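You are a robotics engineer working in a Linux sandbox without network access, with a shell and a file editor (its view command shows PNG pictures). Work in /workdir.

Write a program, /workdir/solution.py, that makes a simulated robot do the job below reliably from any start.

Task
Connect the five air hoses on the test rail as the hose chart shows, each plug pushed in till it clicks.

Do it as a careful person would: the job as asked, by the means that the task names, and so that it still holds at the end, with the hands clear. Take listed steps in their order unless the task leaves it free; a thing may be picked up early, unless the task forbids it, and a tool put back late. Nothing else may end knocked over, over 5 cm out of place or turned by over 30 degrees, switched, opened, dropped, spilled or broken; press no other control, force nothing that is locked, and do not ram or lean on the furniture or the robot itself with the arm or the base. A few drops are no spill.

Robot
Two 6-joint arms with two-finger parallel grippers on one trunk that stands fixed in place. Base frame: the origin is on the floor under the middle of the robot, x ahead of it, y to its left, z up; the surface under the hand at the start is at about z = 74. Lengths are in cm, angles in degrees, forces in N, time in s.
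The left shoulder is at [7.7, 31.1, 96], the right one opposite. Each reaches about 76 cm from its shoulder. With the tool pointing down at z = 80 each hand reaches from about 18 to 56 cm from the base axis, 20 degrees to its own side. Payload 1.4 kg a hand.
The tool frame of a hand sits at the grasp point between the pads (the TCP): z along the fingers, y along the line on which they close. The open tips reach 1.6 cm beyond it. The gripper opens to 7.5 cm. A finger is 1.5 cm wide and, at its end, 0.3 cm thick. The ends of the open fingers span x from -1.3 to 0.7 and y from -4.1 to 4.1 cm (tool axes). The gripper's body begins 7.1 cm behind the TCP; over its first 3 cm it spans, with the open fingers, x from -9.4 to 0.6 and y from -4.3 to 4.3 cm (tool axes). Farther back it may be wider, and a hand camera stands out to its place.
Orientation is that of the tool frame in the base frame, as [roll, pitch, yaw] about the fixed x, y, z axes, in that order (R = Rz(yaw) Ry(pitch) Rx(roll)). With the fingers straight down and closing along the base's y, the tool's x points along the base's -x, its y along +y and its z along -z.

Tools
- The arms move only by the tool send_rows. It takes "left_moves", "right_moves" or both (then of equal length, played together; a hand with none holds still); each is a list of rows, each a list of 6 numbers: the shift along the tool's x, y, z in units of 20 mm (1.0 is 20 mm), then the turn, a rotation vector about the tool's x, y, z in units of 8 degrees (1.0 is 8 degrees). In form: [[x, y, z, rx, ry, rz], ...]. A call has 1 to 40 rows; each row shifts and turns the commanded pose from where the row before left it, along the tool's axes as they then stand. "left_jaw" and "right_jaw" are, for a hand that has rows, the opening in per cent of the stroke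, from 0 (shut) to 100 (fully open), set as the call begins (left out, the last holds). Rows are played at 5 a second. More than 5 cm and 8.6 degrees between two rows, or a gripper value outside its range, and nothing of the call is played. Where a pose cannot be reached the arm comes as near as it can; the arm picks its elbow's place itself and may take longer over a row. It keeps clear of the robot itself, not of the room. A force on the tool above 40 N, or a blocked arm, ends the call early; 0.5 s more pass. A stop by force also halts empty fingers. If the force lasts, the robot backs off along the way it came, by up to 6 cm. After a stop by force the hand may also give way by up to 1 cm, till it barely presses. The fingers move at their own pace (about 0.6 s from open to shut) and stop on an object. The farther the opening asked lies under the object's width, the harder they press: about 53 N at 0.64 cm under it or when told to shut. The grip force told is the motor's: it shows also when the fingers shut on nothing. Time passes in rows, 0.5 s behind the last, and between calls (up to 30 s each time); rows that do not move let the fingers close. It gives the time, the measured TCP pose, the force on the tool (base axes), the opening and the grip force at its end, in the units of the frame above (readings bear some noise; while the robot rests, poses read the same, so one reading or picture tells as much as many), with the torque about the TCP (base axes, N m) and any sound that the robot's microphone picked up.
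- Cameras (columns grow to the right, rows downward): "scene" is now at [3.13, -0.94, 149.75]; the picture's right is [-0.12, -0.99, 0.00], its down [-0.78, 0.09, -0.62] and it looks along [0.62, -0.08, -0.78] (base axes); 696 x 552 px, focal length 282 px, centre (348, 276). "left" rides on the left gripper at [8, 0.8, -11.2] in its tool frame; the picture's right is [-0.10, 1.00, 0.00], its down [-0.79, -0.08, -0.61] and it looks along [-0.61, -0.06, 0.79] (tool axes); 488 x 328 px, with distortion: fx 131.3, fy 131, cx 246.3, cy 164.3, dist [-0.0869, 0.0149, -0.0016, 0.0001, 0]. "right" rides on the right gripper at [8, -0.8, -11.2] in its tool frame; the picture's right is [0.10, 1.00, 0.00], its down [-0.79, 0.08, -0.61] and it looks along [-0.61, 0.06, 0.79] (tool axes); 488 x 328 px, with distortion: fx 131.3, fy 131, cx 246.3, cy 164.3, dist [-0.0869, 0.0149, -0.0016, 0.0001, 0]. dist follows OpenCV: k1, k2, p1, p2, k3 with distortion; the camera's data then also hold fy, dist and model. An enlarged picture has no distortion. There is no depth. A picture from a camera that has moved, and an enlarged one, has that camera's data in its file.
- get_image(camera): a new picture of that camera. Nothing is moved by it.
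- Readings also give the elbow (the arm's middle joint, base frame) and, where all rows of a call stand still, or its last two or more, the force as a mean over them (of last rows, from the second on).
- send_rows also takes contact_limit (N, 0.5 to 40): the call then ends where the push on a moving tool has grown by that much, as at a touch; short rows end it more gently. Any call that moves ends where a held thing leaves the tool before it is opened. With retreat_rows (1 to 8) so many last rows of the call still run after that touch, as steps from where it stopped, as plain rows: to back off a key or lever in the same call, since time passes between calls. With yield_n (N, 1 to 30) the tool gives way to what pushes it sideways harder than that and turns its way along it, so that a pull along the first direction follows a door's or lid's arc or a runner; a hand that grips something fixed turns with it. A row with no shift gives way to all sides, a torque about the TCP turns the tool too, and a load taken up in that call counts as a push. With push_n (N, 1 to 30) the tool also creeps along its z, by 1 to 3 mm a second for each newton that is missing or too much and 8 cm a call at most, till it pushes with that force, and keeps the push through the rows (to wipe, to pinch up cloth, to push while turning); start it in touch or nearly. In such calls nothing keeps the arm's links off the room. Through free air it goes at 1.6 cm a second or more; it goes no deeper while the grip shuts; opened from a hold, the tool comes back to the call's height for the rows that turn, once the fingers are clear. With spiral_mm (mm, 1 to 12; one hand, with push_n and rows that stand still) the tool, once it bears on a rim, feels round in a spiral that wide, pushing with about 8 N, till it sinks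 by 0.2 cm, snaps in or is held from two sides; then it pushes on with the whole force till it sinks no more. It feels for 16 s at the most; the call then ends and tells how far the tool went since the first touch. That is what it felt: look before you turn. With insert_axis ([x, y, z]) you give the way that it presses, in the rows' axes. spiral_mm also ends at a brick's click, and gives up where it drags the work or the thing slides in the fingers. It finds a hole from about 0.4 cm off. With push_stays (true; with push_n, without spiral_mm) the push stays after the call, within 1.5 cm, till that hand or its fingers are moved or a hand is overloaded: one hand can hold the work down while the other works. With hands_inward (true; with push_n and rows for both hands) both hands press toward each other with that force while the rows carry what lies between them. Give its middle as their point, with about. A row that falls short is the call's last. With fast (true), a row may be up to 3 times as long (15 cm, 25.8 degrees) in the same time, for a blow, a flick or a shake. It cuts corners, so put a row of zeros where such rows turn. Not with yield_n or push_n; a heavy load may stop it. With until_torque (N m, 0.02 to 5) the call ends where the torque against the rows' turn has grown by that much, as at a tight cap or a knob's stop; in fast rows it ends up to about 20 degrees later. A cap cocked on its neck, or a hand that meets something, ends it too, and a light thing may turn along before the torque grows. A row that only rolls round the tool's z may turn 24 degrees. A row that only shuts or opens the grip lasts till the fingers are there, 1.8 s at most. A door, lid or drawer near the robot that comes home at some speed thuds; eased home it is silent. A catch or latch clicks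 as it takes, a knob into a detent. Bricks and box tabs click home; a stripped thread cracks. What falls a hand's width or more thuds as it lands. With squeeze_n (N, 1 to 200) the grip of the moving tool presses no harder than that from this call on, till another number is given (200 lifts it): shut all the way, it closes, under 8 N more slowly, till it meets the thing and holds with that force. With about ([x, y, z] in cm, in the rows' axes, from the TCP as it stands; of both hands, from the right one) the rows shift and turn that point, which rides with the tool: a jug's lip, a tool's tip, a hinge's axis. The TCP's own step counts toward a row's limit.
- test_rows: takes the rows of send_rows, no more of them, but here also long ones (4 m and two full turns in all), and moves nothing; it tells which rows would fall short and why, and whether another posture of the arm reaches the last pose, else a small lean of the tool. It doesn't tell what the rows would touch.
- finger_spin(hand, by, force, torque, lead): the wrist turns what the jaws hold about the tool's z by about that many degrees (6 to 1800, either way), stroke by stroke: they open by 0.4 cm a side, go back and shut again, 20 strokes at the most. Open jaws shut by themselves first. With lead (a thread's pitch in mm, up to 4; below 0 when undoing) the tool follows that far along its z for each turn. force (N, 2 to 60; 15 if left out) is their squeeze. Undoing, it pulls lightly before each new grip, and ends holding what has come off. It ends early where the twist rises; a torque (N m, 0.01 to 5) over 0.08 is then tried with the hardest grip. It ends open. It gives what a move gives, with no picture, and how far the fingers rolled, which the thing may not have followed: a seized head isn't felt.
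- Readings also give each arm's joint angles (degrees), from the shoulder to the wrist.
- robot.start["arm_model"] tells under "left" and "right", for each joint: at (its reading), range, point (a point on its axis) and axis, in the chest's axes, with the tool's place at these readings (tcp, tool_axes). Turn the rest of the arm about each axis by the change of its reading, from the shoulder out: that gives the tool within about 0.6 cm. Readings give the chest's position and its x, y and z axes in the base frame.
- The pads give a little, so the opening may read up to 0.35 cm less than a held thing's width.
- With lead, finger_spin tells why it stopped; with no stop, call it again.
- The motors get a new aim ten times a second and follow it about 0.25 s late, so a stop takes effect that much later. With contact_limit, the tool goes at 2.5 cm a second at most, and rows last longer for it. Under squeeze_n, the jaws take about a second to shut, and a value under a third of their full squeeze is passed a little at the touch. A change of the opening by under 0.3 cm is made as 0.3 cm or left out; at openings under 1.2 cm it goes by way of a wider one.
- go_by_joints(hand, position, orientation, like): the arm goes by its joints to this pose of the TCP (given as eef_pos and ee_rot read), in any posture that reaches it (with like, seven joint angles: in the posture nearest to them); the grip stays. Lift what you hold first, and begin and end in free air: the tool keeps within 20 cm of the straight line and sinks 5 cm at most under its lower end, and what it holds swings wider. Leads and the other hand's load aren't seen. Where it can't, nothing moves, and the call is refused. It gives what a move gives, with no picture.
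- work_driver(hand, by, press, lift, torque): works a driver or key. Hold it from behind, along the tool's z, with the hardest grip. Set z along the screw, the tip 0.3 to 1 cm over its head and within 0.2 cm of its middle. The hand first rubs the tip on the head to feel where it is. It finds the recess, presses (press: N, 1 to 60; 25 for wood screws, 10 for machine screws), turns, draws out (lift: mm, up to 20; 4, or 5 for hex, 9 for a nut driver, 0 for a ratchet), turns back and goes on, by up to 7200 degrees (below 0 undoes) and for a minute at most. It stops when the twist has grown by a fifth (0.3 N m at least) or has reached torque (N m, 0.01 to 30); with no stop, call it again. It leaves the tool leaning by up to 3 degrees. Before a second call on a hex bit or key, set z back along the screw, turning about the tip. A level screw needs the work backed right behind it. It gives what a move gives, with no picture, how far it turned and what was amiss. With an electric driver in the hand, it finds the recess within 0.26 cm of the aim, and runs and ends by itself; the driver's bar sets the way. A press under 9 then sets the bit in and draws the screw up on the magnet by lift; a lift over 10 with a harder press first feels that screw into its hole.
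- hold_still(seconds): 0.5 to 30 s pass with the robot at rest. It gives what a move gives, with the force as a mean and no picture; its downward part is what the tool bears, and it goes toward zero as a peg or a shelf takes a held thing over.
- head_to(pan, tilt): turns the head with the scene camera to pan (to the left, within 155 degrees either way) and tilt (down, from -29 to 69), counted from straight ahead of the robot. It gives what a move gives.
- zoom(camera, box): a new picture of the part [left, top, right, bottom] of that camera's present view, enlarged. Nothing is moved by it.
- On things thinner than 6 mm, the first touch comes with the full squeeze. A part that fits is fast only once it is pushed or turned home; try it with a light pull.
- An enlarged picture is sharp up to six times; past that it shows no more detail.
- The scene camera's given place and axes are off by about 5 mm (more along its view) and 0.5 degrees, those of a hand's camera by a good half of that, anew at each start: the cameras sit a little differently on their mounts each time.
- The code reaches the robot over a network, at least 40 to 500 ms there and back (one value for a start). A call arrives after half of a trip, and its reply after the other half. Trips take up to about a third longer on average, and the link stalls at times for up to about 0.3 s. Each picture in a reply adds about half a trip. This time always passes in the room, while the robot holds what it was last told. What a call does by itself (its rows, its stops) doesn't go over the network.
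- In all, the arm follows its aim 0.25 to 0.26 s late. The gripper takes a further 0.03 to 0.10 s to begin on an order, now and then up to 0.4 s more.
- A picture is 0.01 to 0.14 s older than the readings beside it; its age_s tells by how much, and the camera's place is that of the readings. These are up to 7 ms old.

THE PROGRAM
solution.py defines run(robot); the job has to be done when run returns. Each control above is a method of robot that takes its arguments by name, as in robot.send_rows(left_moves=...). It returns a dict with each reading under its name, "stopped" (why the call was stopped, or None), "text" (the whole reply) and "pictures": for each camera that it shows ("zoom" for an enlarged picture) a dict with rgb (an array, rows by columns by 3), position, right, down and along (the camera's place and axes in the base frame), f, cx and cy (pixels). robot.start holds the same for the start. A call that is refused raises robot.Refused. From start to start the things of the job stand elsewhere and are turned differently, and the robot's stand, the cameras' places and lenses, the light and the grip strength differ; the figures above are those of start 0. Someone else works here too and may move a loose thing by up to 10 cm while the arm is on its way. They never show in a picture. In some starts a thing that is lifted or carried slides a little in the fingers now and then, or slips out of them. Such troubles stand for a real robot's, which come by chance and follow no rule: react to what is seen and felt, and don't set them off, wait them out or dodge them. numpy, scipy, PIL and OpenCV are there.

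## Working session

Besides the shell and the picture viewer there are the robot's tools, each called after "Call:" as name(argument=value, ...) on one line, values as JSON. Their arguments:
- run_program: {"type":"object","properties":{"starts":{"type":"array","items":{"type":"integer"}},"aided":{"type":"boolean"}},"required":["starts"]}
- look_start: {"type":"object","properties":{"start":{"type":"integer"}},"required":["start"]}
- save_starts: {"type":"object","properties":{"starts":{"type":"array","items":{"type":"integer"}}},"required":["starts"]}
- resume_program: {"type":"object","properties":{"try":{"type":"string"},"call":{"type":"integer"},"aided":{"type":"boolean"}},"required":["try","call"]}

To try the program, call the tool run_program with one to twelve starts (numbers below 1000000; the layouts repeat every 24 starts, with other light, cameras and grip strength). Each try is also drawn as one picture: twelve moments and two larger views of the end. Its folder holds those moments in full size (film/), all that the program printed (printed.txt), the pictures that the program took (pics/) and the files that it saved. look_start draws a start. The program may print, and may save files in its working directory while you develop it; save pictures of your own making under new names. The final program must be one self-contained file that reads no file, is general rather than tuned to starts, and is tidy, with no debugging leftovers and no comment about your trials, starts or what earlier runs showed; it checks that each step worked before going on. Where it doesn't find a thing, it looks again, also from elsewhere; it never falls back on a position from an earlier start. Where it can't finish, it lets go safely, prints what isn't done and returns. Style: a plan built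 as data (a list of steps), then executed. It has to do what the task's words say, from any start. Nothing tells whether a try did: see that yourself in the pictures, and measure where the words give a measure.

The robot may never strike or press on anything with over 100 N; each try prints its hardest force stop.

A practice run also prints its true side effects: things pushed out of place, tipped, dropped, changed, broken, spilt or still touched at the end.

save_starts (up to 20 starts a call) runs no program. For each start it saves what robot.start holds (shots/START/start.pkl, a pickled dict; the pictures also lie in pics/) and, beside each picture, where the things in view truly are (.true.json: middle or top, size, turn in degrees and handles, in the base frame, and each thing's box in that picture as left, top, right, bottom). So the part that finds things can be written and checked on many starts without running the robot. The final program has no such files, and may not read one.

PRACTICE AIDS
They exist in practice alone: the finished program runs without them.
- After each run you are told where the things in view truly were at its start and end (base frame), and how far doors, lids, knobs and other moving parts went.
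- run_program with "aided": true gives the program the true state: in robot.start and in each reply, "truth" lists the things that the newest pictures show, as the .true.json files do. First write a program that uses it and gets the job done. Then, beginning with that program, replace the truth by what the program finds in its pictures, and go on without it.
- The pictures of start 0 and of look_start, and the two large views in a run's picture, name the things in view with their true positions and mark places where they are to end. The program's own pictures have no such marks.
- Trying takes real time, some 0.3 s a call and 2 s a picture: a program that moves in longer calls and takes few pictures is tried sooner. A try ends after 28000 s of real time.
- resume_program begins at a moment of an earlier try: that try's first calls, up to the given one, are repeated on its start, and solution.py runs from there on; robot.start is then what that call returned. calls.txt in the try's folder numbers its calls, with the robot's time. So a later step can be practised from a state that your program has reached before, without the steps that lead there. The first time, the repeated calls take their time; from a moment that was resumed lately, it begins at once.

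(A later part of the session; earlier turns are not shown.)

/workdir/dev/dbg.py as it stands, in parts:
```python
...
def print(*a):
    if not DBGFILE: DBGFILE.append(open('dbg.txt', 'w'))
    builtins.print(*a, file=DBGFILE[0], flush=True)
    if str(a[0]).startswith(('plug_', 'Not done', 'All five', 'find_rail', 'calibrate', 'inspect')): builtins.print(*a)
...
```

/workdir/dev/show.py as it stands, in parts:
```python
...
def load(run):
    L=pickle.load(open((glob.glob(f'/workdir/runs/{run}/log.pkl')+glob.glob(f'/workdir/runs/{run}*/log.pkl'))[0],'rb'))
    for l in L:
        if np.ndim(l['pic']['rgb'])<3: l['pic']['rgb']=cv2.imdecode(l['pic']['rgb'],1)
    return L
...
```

Call:
run_program(starts=[132,133,134,135,136,137,138,139,140,141,142,143])

```text
start 132: the program ran to its end; ended at 1049 s after 509 calls; force stops 0; side effects: none; picture: runs/056_start132/film.png
truly, at the start (base frame, cm): red air hose middle [49.3, -46.8, 74.5]; red plug middle [44.9, -38.5, 74.8], turned 4.0 degrees; red plug middle [52.5, -38.0, 74.8], turned 4.0 degrees; yellow air hose middle [64.2, 37.4, 74.5]; yellow plug middle [69.3, 29.4, 74.8], turned -171.0 degrees; yellow plug middle [61.8, 28.3, 74.8], turned -171.0 degrees; green air hose middle [39.8, 21.9, 74.5]; green plug middle [43.9, 13.4, 74.8], turned -177.0 degrees; green plug middle [36.4, 13.0, 74.8], turned -177.0 degrees; white air hose middle [69.5, -39.4, 74.5]; white plug middle [68.2, -30.0, 74.8], turned -16.0 degrees; white plug middle [75.6, -32.2, 74.8], turned -16.0 degrees; blue air hose middle [34.3, -5.8, 74.5]; blue plug middle [41.2, 0.6, 74.8], turned -71.0 degrees; blue plug middle [43.6, -6.6, 74.8], turned -71.0 degrees
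truly, at the end (base frame, cm): red air hose middle [39.6, 11.2, 78.5]; red plug middle [48.1, 6.3, 78.5], turned 90.0 degrees; red plug middle [48.2, 16.3, 78.5], turned 90.0 degrees; yellow air hose middle [39.7, 7.3, 78.5]; yellow plug middle [48.2, 12.1, 78.5], turned -90.0 degrees; yellow plug middle [48.2, 2.1, 78.5], turned -90.0 degrees; green air hose middle [40.0, -9.3, 77.8]; green plug middle [48.1, -2.1, 78.5], turned -90.0 degrees; green plug middle [48.1, -16.3, 78.5], turned -91.0 degrees; white air hose middle [40.1, -13.6, 77.6]; white plug middle [48.1, -6.3, 78.5], turned -90.0 degrees; white plug middle [48.1, -20.5, 78.5], turned -90.0 degrees; blue air hose middle [40.4, -18.4, 77.3]; blue plug middle [48.1, -10.6, 78.5], turned -89.0 degrees; blue plug middle [48.1, -26.3, 78.5], turned -91.0 degrees
All five hoses are connected.

start 133: the program ran to its end; ended at 930 s after 447 calls; force stops 0; side effects: none; picture: runs/056_start133/film.png
truly, at the start (base frame, cm): red air hose middle [39.2, -30.4, 74.5]; red plug middle [38.8, -21.0, 74.8], turned -21.0 degrees; red plug middle [45.9, -23.8, 74.8], turned -21.0 degrees; yellow air hose middle [65.3, 30.3, 74.5]; yellow plug middle [68.2, 21.3, 74.8], turned 174.0 degrees; yellow plug middle [60.6, 22.1, 74.8], turned 174.0 degrees; green air hose middle [38.5, 28.1, 74.5]; green plug middle [41.3, 19.2, 74.8], turned 174.0 degrees; green plug middle [33.8, 20.0, 74.8], turned 174.0 degrees; white air hose middle [65.0, -47.9, 74.5]; white plug middle [61.4, -39.2, 74.8], turned -1.0 degrees; white plug middle [69.0, -39.4, 74.8], turned -1.0 degrees; blue air hose middle [33.2, -8.3, 74.5]; blue plug middle [42.3, -6.1, 74.8], turned -101.0 degrees;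 blue plug middle [40.9, -13.6, 74.8], turned -101.0 degrees
truly, at the end (base frame, cm): red air hose middle [39.8, 10.9, 77.6]; red plug middle [48.2, 16.3, 78.5], turned -90.0 degrees; red plug middle [48.1, 6.3, 78.5], turned -90.0 degrees; yellow air hose middle [39.7, 7.1, 77.7]; yellow plug middle [48.2, 12.1, 78.5], turned -90.0 degrees; yellow plug middle [48.1, 2.1, 78.5], turned -90.0 degrees; green air hose middle [40.0, -9.3, 77.8]; green plug middle [48.1, -2.1, 78.5], turned -90.0 degrees; green plug middle [48.1, -16.3, 78.5], turned -90.0 degrees; white air hose middle [40.1, -13.8, 77.5]; white plug middle [48.1, -6.3, 78.5], turned -90.0 degrees; white plug middle [48.1, -20.5, 78.5], turned -90.0 degrees; blue air hose middle [40.4, -18.4, 77.3]; blue plug middle [48.1, -10.5, 78.5], turned -89.0 degrees; blue plug middle [48.1, -26.3, 78.5], turned -91.0 degrees
All five hoses are connected.

start 134: the program ran to its end; ended at 948 s after 433 calls; force stops 0; side effects: none; picture: runs/056_start134/film.png
truly, at the start (base frame, cm): red air hose middle [48.1, -41.7, 74.5]; red plug middle [40.3, -36.5, 74.8], turned 32.0 degrees; red plug middle [46.7, -32.4, 74.8], turned 33.0 degrees; yellow air hose middle [67.0, 38.4, 74.5]; yellow plug middle [69.0, 29.2, 74.8], turned 168.0 degrees; yellow plug middle [61.5, 30.8, 74.8], turned 168.0 degrees; green air hose middle [44.8, 33.2, 74.5]; green plug middle [45.8, 23.9, 74.8], turned 163.0 degrees; green plug middle [38.6, 26.1, 74.8], turned 163.0 degrees; white air hose middle [64.6, -38.0, 74.5]; white plug middle [65.6, -28.6, 74.8], turned 18.0 degrees; blue air hose middle [33.9, -10.8, 74.5]; blue plug middle [43.0, -8.3, 74.8], turned -99.0 degrees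; blue plug middle [41.8, -15.8, 74.8], turned -99.0 degrees
truly, at the end (base frame, cm): red air hose middle [39.7, 11.3, 77.4]; red plug middle [48.2, 16.3, 78.5], turned -90.0 degrees; red plug middle [48.1, 6.3, 78.5], turned -90.0 degrees; yellow air hose middle [39.7, 7.1, 78.1]; yellow plug middle [48.1, 12.1, 78.5], turned -90.0 degrees; yellow plug middle [48.2, 2.1, 78.5], turned -90.0 degrees; green air hose middle [40.0, -9.5, 77.5]; green plug middle [48.1, -2.2, 78.4], turned -89.0 degrees; green plug middle [48.1, -16.3, 78.5], turned -91.0 degrees; white air hose middle [40.1, -13.6, 77.6]; white plug middle [48.1, -6.3, 78.5], turned -89.0 degrees; white plug middle [48.1, -20.5, 78.5], turned -91.0 degrees; blue air hose middle [40.3, -18.4, 77.5]; blue plug middle [48.1, -10.5, 78.5], turned -90.0 degrees; blue plug middle [48.1, -26.3, 78.5], turned -91.0 degrees
All five hoses are connected.

start 135: the program ran to its end; ended at 1033 s after 438 calls; force stops 0; side effects: none; picture: runs/056_start135/film.png
truly, at the start (base frame, cm): red air hose middle [42.8, -32.3, 74.5]; red plug middle [37.8, -24.4, 74.8], turned 9.0 degrees; red plug middle [45.3, -23.2, 74.8], turned 9.0 degrees; yellow air hose middle [72.2, 22.4, 74.5]; yellow plug middle [72.7, 13.0, 74.8], turned 159.0 degrees; yellow plug middle [65.6, 15.7, 74.8], turned 159.0 degrees; green air hose middle [42.9, 28.7, 74.5]; green plug middle [45.5, 19.7, 74.8], turned 173.0 degrees; green plug middle [38.0, 20.7, 74.8], turned 173.0 degrees; white air hose middle [53.1, -48.5, 74.5]; white plug middle [51.8, -39.2, 74.8], turned -15.0 degrees; white plug middle [59.1, -41.2, 74.8], turned -15.0 degrees; blue air hose middle [37.7, -9.4, 74.5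]; blue plug middle [45.6, -4.3, 74.8], turned -82.0 degrees; blue plug middle [46.7, -11.9, 74.8], turned -82.0 degrees
truly, at the end (base frame, cm): red air hose middle [39.7, 11.3, 77.6]; red plug middle [48.2, 16.3, 78.5], turned -90.0 degrees; red plug middle [48.1, 6.3, 78.5], turned -90.0 degrees; yellow air hose middle [39.7, 7.2, 77.8]; yellow plug middle [48.2, 12.1, 78.5], turned -90.0 degrees; yellow plug middle [48.1, 2.1, 78.5], turned -90.0 degrees; green air hose middle [40.0, -9.3, 77.8]; green plug middle [48.1, -2.2, 78.5], turned -89.0 degrees; green plug middle [48.1, -16.3, 78.5], turned -91.0 degrees; white air hose middle [40.0, -13.5, 77.6]; white plug middle [48.1, -6.3, 78.5], turned -90.0 degrees; white plug middle [48.1, -20.5, 78.5], turned -91.0 degrees; blue air hose middle [40.3, -18.4, 77.5]; blue plug middle [48.1, -10.6, 78.5], turned -89.0 degrees; blue plug middle [48.1, -26.3, 78.5], turned -91.0 degrees
All five hoses are connected.

start 136: the program ran to its end; ended at 1000 s after 447 calls; force stops 0; side effects: none; picture: runs/056_start136/film.png
truly, at the start (base frame, cm): red air hose middle [48.1, -33.1, 74.5]; red plug middle [41.6, -26.3, 74.8], turned 19.0 degrees; red plug middle [48.8, -23.7, 74.8], turned 20.0 degrees; yellow air hose middle [69.7, 51.5, 74.5]; yellow plug middle [69.3, 42.1, 74.8], turned 153.0 degrees; yellow plug middle [62.4, 45.5, 74.8], turned 154.0 degrees; green air hose middle [43.2, 49.0, 74.5]; green plug middle [47.9, 40.8, 74.8], turned -174.0 degrees; green plug middle [40.3, 40.0, 74.8], turned -173.0 degrees; white air hose middle [63.9, -30.3, 74.5]; blue air hose middle [34.8, 11.5, 74.5]; blue plug middle [44.1, 12.8, 74.8], turned -107.0 degrees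; blue plug middle [41.9, 5.5, 74.8], turned -107.0 degrees
truly, at the end (base frame, cm): red air hose middle [39.7, 26.4, 77.6]; red plug middle [48.2, 31.3, 78.5], turned -90.0 degrees; red plug middle [48.2, 21.3, 78.5], turned -90.0 degrees; yellow air hose middle [39.7, 22.1, 77.8]; yellow plug middle [48.2, 27.1, 78.5], turned -90.0 degrees; yellow plug middle [48.2, 17.1, 78.5], turned -90.0 degrees; green air hose middle [40.0, 5.7, 77.8]; green plug middle [48.1, 12.9, 78.5], turned -89.0 degrees; green plug middle [48.1, -1.3, 78.5], turned -91.0 degrees; white air hose middle [40.1, 1.5, 77.6]; white plug middle [48.1, 8.7, 78.5], turned -89.0 degrees; white plug middle [48.1, -5.5, 78.5], turned -91.0 degrees; blue air hose middle [40.4, -3.4, 77.4]; blue plug middle [48.1, 4.4, 78.5], turned -89.0 degrees; blue plug middle [48.1, -11.3, 78.5], turned -91.0 degrees
All five hoses are connected.

start 137: the program ran to its end; ended at 852 s after 428 calls; force stops 0; side effects: none; picture: runs/056_start137/film.png
truly, at the start (base frame, cm): red air hose middle [44.4, -40.8, 74.5]; red plug middle [43.8, -31.4, 74.8], turned -21.0 degrees; red plug middle [51.0, -34.1, 74.8], turned -21.0 degrees; yellow air hose middle [66.8, 42.4, 74.5]; yellow plug middle [69.7, 33.5, 74.8], turned 174.0 degrees; yellow plug middle [62.1, 34.2, 74.8], turned 175.0 degrees; green air hose middle [38.8, 35.3, 74.5]; green plug middle [43.3, 27.1, 74.8], turned -174.0 degrees; green plug middle [35.8, 26.3, 74.8], turned -174.0 degrees; white air hose middle [68.7, -37.3, 74.5]; white plug middle [68.4, -27.9, 74.8], turned -21.0 degrees; white plug middle [75.4, -30.7, 74.8], turned -21.0 degrees; blue air hose middle [36.0, 11.8, 74.5];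 blue plug middle [45.4, 13.1, 74.8], turned -107.0 degrees; blue plug middle [43.2, 5.8, 74.8], turned -107.0 degrees
truly, at the end (base frame, cm): red air hose middle [39.7, 16.3, 77.7]; red plug middle [48.2, 21.3, 78.5], turned -90.0 degrees; red plug middle [48.1, 11.3, 78.5], turned -90.0 degrees; yellow air hose middle [39.7, 12.1, 77.9]; yellow plug middle [48.2, 17.1, 78.5], turned -90.0 degrees; yellow plug middle [48.1, 7.1, 78.5], turned -90.0 degrees; green air hose middle [40.0, -4.3, 77.7]; green plug middle [48.1, 2.9, 78.5], turned -90.0 degrees; green plug middle [48.1, -11.3, 78.5], turned -91.0 degrees; white air hose middle [40.0, -8.5, 77.5]; white plug middle [48.1, -1.4, 78.4], turned -89.0 degrees; white plug middle [48.1, -15.5, 78.5], turned -91.0 degrees; blue air hose middle [40.4, -13.4, 77.2]; blue plug middle [48.1, -5.5, 78.5], turned -89.0 degrees; blue plug middle [48.1, -21.3, 78.5], turned -91.0 degrees
All five hoses are connected.

start 138: the program ran to its end; ended at 890 s after 427 calls; force stops 0; side effects: none; picture: runs/056_start138/film.png
truly, at the start (base frame, cm): red air hose middle [43.0, -29.3, 74.5]; red plug middle [35.9, -23.1, 74.8], turned 26.0 degrees; red plug middle [42.7, -19.9, 74.8], turned 26.0 degrees; yellow air hose middle [67.5, 35.3, 74.5]; yellow plug middle [74.9, 29.5, 74.8], turned -152.0 degrees; yellow plug middle [68.2, 25.9, 74.8], turned -152.0 degrees; green air hose middle [44.6, 38.0, 74.5]; green plug middle [51.2, 31.2, 74.8], turned -159.0 degrees; green plug middle [44.1, 28.5, 74.8], turned -159.0 degrees; white air hose middle [65.2, -42.6, 74.5]; blue air hose middle [36.8, -12.2, 74.5]; blue plug middle [43.1, -5.2, 74.8], turned -67.0 degrees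; blue plug middle [46.1, -12.2, 74.8], turned -67.0 degrees
truly, at the end (base frame, cm): red air hose middle [39.8, 16.3, 77.2]; red plug middle [48.2, 21.3, 78.5], turned -90.0 degrees; red plug middle [48.1, 11.3, 78.5], turned -90.0 degrees; yellow air hose middle [39.8, 12.2, 77.4]; yellow plug middle [48.2, 17.1, 78.5], turned -90.0 degrees; yellow plug middle [48.2, 7.1, 78.5], turned -90.0 degrees; green air hose middle [39.9, -4.4, 77.8]; green plug middle [48.1, 2.8, 78.4], turned -89.0 degrees; green plug middle [48.1, -11.3, 78.5], turned -91.0 degrees; white air hose middle [40.0, -8.5, 77.7]; white plug middle [48.1, -1.3, 78.5], turned -89.0 degrees; white plug middle [48.1, -15.5, 78.5], turned -91.0 degrees; blue air hose middle [40.3, -13.4, 77.6]; blue plug middle [48.1, -5.5, 78.5], turned -89.0 degrees; blue plug middle [48.1, -21.3, 78.5], turned -91.0 degrees
All five hoses are connected.

start 139: the program ran to its end; ended at 854 s after 419 calls; force stops 0; side effects: none; picture: runs/056_start139/film.png
truly, at the start (base frame, cm): red air hose middle [41.4, -38.3, 74.5]; red plug middle [33.9, -32.6, 74.8], turned 29.0 degrees; red plug middle [40.5, -28.9, 74.8], turned 29.0 degrees; yellow air hose middle [65.0, 34.3, 74.5]; yellow plug middle [72.5, 28.7, 74.8], turned -150.0 degrees; yellow plug middle [65.9, 24.9, 74.8], turned -150.0 degrees; green air hose middle [46.9, 39.0, 74.5]; green plug middle [52.8, 31.7, 74.8], turned -165.0 degrees; green plug middle [45.5, 29.7, 74.8], turned -164.0 degrees; white air hose middle [69.4, -43.6, 74.5]; white plug middle [62.1, -37.7, 74.8], turned 27.0 degrees; white plug middle [68.8, -34.2, 74.8], turned 27.0 degrees; blue air hose middle [35.7, -10.4, 74.5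]; blue plug middle [45.1, -10.9, 74.8], turned -118.0 degrees; blue plug middle [41.6, -17.7, 74.8], turned -117.0 degrees
truly, at the end (base frame, cm): red air hose middle [39.7, 11.4, 77.7]; red plug middle [48.1, 16.3, 78.5], turned -90.0 degrees; red plug middle [48.1, 6.3, 78.5], turned -90.0 degrees; yellow air hose middle [39.7, 7.2, 77.8]; yellow plug middle [48.1, 12.1, 78.5], turned -90.0 degrees; yellow plug middle [48.1, 2.1, 78.5], turned -90.0 degrees; green air hose middle [40.0, -9.3, 77.8]; green plug middle [48.1, -2.1, 78.5], turned -90.0 degrees; green plug middle [48.1, -16.3, 78.5], turned -91.0 degrees; white air hose middle [40.0, -13.5, 77.7]; white plug middle [48.1, -6.3, 78.5], turned -89.0 degrees; white plug middle [48.1, -20.5, 78.5], turned -91.0 degrees; blue air hose middle [40.4, -18.4, 77.4]; blue plug middle [48.1, -10.5, 78.5], turned -89.0 degrees; blue plug middle [48.1, -26.3, 78.5], turned -91.0 degrees
All five hoses are connected.

start 140: the program ran to its end; ended at 983 s after 444 calls; force stops 0; side effects: none; picture: runs/056_start140/film.png
truly, at the start (base frame, cm): red air hose middle [39.9, -39.1, 74.5]; red plug middle [35.3, -30.9, 74.8], turned 6.0 degrees; red plug middle [42.8, -30.1, 74.8], turned 6.0 degrees; yellow air hose middle [65.9, 35.3, 74.5]; yellow plug middle [72.5, 28.6, 74.8], turned -159.0 degrees; yellow plug middle [66.2, 26.1, 74.9], turned -154.0 degrees; green air hose middle [62.8, 32.7, 74.7]; green plug middle [54.6, 28.5, 74.9], turned 141.0 degrees; white air hose middle [66.8, -40.1, 74.5]; white plug middle [62.0, -32.0, 74.8], turned 7.0 degrees; white plug middle [69.5, -31.1, 74.8], turned 7.0 degrees; blue air hose middle [35.3, -9.5, 74.5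]; blue plug middle [42.5, -3.5, 74.8], turned -74.0 degrees; blue plug middle [44.6, -10.8, 74.8], turned -74.0 degrees
truly, at the end (base frame, cm): red air hose middle [39.7, 16.3, 77.7]; red plug middle [48.1, 21.3, 78.5], turned -90.0 degrees; red plug middle [48.1, 11.3, 78.5], turned -90.0 degrees; yellow air hose middle [39.7, 12.2, 78.0]; yellow plug middle [48.1, 17.1, 78.5], turned -90.0 degrees; yellow plug middle [48.1, 7.1, 78.5], turned -90.0 degrees; green air hose middle [40.0, -4.3, 77.7]; green plug middle [48.1, 2.9, 78.5], turned -90.0 degrees; green plug middle [48.1, -11.3, 78.5], turned -90.0 degrees; white air hose middle [40.1, -8.6, 77.4]; white plug middle [48.1, -1.3, 78.4], turned -90.0 degrees; white plug middle [48.1, -15.5, 78.5], turned -90.0 degrees; blue air hose middle [40.4, -13.4, 77.4]; blue plug middle [48.1, -5.5, 78.5], turned -89.0 degrees; blue plug middle [48.1, -21.3, 78.5], turned -91.0 degrees
All five hoses are connected.

start 141: the program ran to its end; ended at 896 s after 446 calls; force stops 0; side effects: none; picture: runs/056_start141/film.png
truly, at the start (base frame, cm): red air hose middle [35.5, -29.4, 74.5]; red plug middle [33.9, -20.1, 74.8], turned -14.0 degrees; red plug middle [41.2, -21.9, 74.8], turned -14.0 degrees; yellow air hose middle [65.9, 31.1, 74.5]; yellow plug middle [65.9, 21.7, 74.8], turned 156.0 degrees; green air hose middle [34.9, 31.8, 74.5]; green plug middle [42.9, 26.7, 74.8], turned -146.0 degrees; green plug middle [36.5, 22.4, 74.8], turned -146.0 degrees; white air hose middle [54.8, -39.1, 74.5]; white plug middle [50.4, -30.8, 74.8], turned 5.0 degrees; white plug middle [58.0, -30.2, 74.8], turned 5.0 degrees; blue air hose middle [35.2, -10.9, 74.5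]; blue plug middle [42.8, -5.4, 74.8], turned -79.0 degrees; blue plug middle [44.3, -12.9, 74.8], turned -78.0 degrees
truly, at the end (base frame, cm): red air hose middle [39.7, 16.3, 77.7]; red plug middle [48.1, 21.3, 78.5], turned -90.0 degrees; red plug middle [48.1, 11.3, 78.5], turned -90.0 degrees; yellow air hose middle [39.7, 12.2, 78.0]; yellow plug middle [48.1, 17.1, 78.5], turned -90.0 degrees; yellow plug middle [48.1, 7.1, 78.5], turned -90.0 degrees; green air hose middle [40.0, -4.3, 77.9]; green plug middle [48.1, 2.9, 78.5], turned -89.0 degrees; green plug middle [48.1, -11.3, 78.5], turned -91.0 degrees; white air hose middle [40.0, -8.5, 77.7]; white plug middle [48.1, -1.3, 78.5], turned -89.0 degrees; white plug middle [48.1, -15.5, 78.5], turned -91.0 degrees; blue air hose middle [40.3, -13.4, 77.6]; blue plug middle [48.1, -5.5, 78.5], turned -89.0 degrees; blue plug middle [48.1, -21.3, 78.5], turned -91.0 degrees
All five hoses are connected.

start 142: the program ran to its end; ended at 1076 s after 450 calls; force stops 0; side effects: none; picture: runs/056_start142/film.png
truly, at the start (base frame, cm): red air hose middle [42.1, -24.5, 74.5]; red plug middle [39.7, -15.4, 74.8], turned -10.0 degrees; red plug middle [47.2, -16.6, 74.8], turned -9.0 degrees; yellow air hose middle [64.8, 45.9, 74.5]; yellow plug middle [68.2, 37.1, 74.8], turned 177.0 degrees; yellow plug middle [60.7, 37.4, 74.8], turned 178.0 degrees; green air hose middle [59.9, 33.7, 74.8]; green plug middle [64.8, 25.1, 74.8], turned 159.0 degrees; white air hose middle [63.6, -27.9, 74.5]; white plug middle [55.9, -22.6, 74.8], turned 32.0 degrees; blue air hose middle [31.1, 8.6, 74.5]; blue plug middle [40.4, 9.9, 74.8], turned -107.0 degrees;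 blue plug middle [38.3, 2.6, 74.8], turned -106.0 degrees
truly, at the end (base frame, cm): red air hose middle [39.7, 21.4, 77.7]; red plug middle [48.1, 26.3, 78.5], turned -90.0 degrees; red plug middle [48.1, 16.3, 78.5], turned -90.0 degrees; yellow air hose middle [39.7, 17.1, 77.9]; yellow plug middle [48.1, 22.1, 78.5], turned -90.0 degrees; yellow plug middle [48.1, 12.1, 78.5], turned -90.0 degrees; green air hose middle [41.1, -1.5, 78.0]; green plug middle [48.1, 7.9, 78.5], turned -89.0 degrees; green plug middle [48.1, -6.3, 78.5], turned -91.0 degrees; white air hose middle [40.0, -3.0, 78.4]; white plug middle [48.1, 3.7, 78.5], turned -89.0 degrees; white plug middle [48.1, -10.5, 78.5], turned -91.0 degrees; blue air hose middle [40.3, -8.4, 77.8]; blue plug middle [48.1, -0.5, 78.5], turned -90.0 degrees; blue plug middle [48.1, -16.3, 78.5], turned -91.0 degrees
All five hoses are connected.

start 143: the program ran to its end; ended at 948 s after 454 calls; force stops 0; side effects: none; picture: runs/056_start143/film.png
truly, at the start (base frame, cm): red air hose middle [45.6, -40.6, 74.5]; red plug middle [39.6, -33.4, 74.8], turned 16.0 degrees; red plug middle [46.9, -31.3, 74.8], turned 16.0 degrees; yellow air hose middle [69.2, 34.0, 74.5]; yellow plug middle [73.2, 25.5, 74.8], turned -179.0 degrees; yellow plug middle [65.6, 25.3, 74.8], turned -178.0 degrees; green air hose middle [36.2, 31.6, 74.5]; green plug middle [41.2, 23.6, 74.8], turned -172.0 degrees; green plug middle [33.7, 22.5, 74.8], turned -172.0 degrees; white air hose middle [54.4, -42.6, 74.5]; white plug middle [51.4, -33.6, 74.8], turned -6.0 degrees; white plug middle [59.0, -34.4, 74.8], turned -5.0 degrees; blue air hose middle [33.0, -7.7, 74.5];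 blue plug middle [38.5, -0.1, 74.8], turned -60.0 degrees; blue plug middle [42.3, -6.7, 74.8], turned -60.0 degrees
truly, at the end (base frame, cm): red air hose middle [39.7, 16.4, 77.6]; red plug middle [48.2, 21.3, 78.5], turned -90.0 degrees; red plug middle [48.2, 11.3, 78.5], turned -90.0 degrees; yellow air hose middle [39.7, 12.3, 77.8]; yellow plug middle [48.2, 17.1, 78.5], turned -90.0 degrees; yellow plug middle [48.1, 7.1, 78.5], turned -90.0 degrees; green air hose middle [40.0, -4.5, 77.6]; green plug middle [48.1, 2.8, 78.5], turned -89.0 degrees; green plug middle [48.1, -11.3, 78.5], turned -91.0 degrees; white air hose middle [40.0, -8.5, 77.6]; white plug middle [48.1, -1.4, 78.5], turned -89.0 degrees; white plug middle [48.1, -15.5, 78.5], turned -91.0 degrees; blue air hose middle [40.3, -13.5, 77.5]; blue plug middle [48.1, -5.6, 78.5], turned -89.0 degrees; blue plug middle [48.1, -21.3, 78.5], turned -91.0 degrees
All five hoses are connected.
```

```bash
cd /workdir; cat dev/t_pics.py; python3 - <<'E'
import json,glob
for run in ('056_start132',):
    fs=sorted(glob.glob(f'/workdir/runs/{run}/pics/*.json'))
    out=[]
    for f in fs:
        p=json.load(open(f))
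        if p['position'][2]>140: out.append(f.split('/')[-1][:3])
    print(run,len(fs),out)
E
```

```text
import sys,cv2,numpy as np,glob
# t_pics.py RUN n,n,... height cols
run=sys.argv[1]; H=int(sys.argv[3]); cols=int(sys.argv[4]); ims=[]
for n in sys.argv[2].split(','):
    im=cv2.imread(glob.glob(f'/workdir/runs/{run}/pics/{int(n):03d}_*.png')[0])
    if len(sys.argv)>5:
        a=[float(x) for x in sys.argv[5].split(',')]; h,w=im.shape[:2]; im=im[int(a[1]*h):int(a[3]*h),int(a[0]*w):int(a[2]*w)]
    k=H/im.shape[0]; im=cv2.resize(np.clip(255*(im/255)**0.75,0,255).astype(np.uint8),None,fx=k,fy=k,interpolation=cv2.INTER_CUBIC)
    cv2.putText(im,n,(4,14),0,0.5,(0,255,255),1); ims.append(im)
H=max(i.shape[0] for i in ims); W=max(i.shape[1] for i in ims); n=-(-len(ims)//cols)
o=np.zeros((n*H,cols*W,3),np.uint8)
for k,i in enumerate(ims): o[k//cols*H:k//cols*H+i.shape[0],k%cols*W:k%cols*W+i.shape[1]]=i
cv2.imwrite('/workdir/pics/a.png',o)
056_start132 163 ['000', '004', '005', '006', '007', '008', '031', '032', '073', '074', '111', '112', '132', '133', '152', '153', '171', '172', '207', '208', '225', '226', '268', '269', '288', '289', '327', '328', '359', '360', '377', '378', '395', '396', '413', '414', '447', '448', '480', '481', '498', '499', '531', '532', '563', '564', '565']
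```

View /workdir/runs/056_start132/film.png

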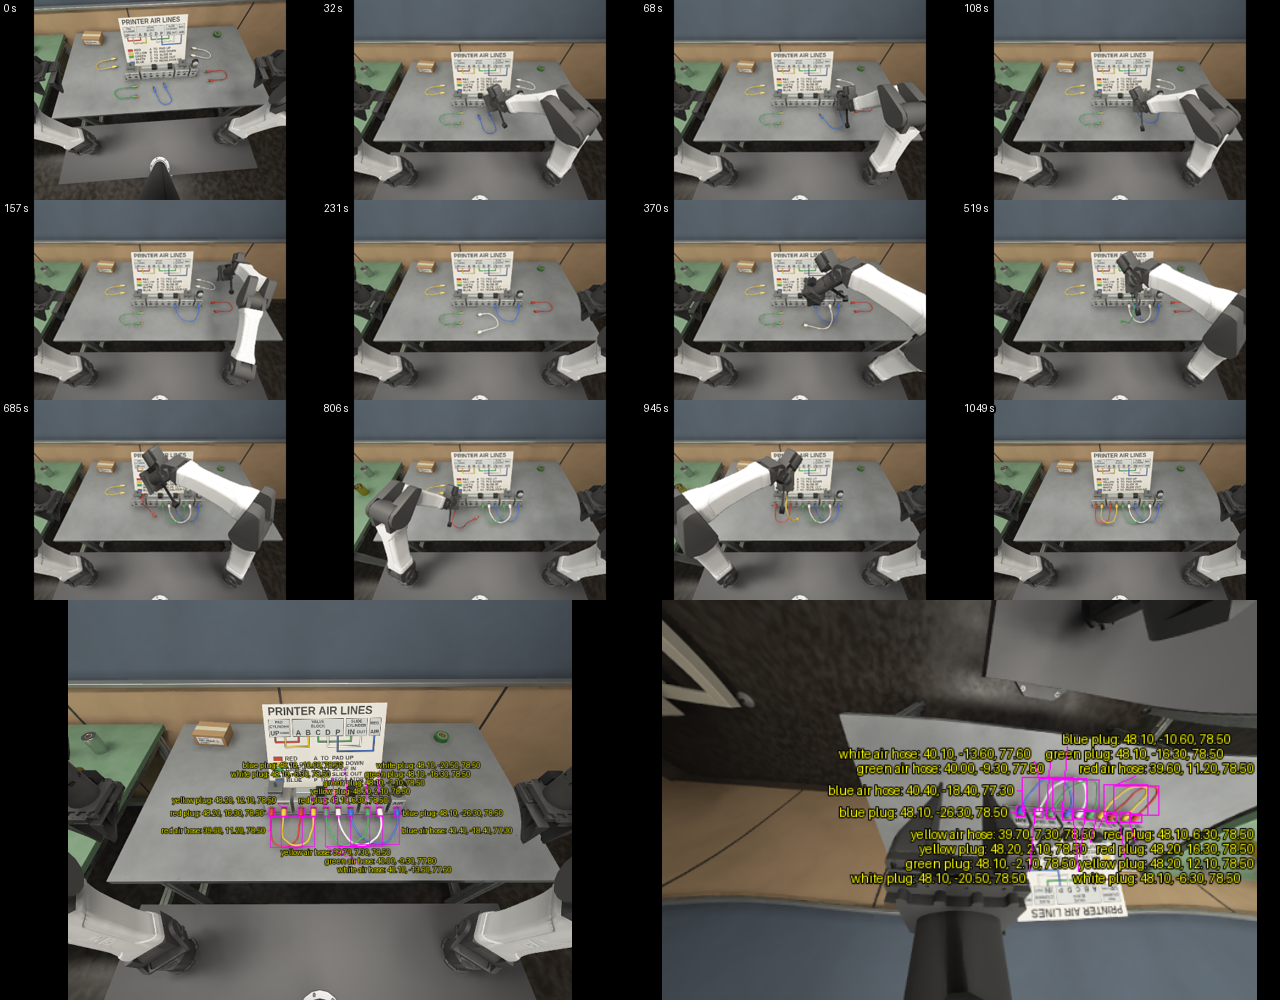

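```bash
cd /workdir && python3 dev/t_pics.py 056_start132 563,564,565,378,395,413,447 260 4
```

```text
(no output)
```

View /workdir/pics/a.png

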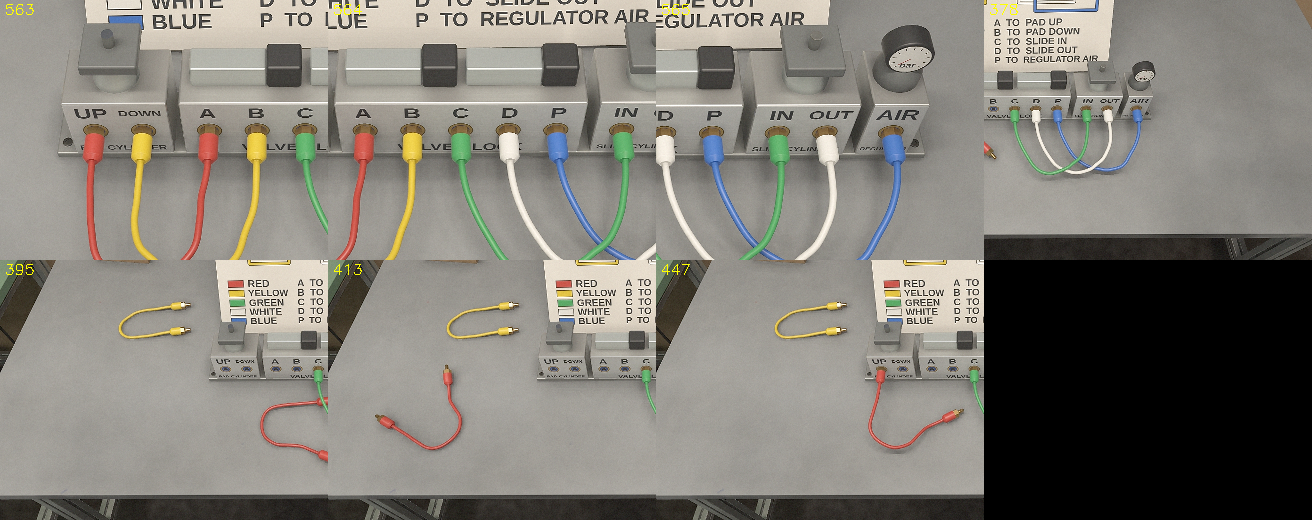

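```bash
cd /workdir && md5sum solution.py runs/055_start120/solution.py runs/056_start143/solution.py && grep -c -E "DEBUG|truth|pickle|open\(" solution.py; cat runs/05[56]_start*/printed.txt | sort | uniq -c
```

```text
fd163cfa52189b148560d9e4e5cc717e  solution.py
fd163cfa52189b148560d9e4e5cc717e  runs/055_start120/solution.py
fd163cfa52189b148560d9e4e5cc717e  runs/056_start143/solution.py
0
     24 All five hoses are connected.
      1 plug_first red UP A: the fingers did not close on it
      1 plug_second white OUT D: the plug sits badly in the fingers
```

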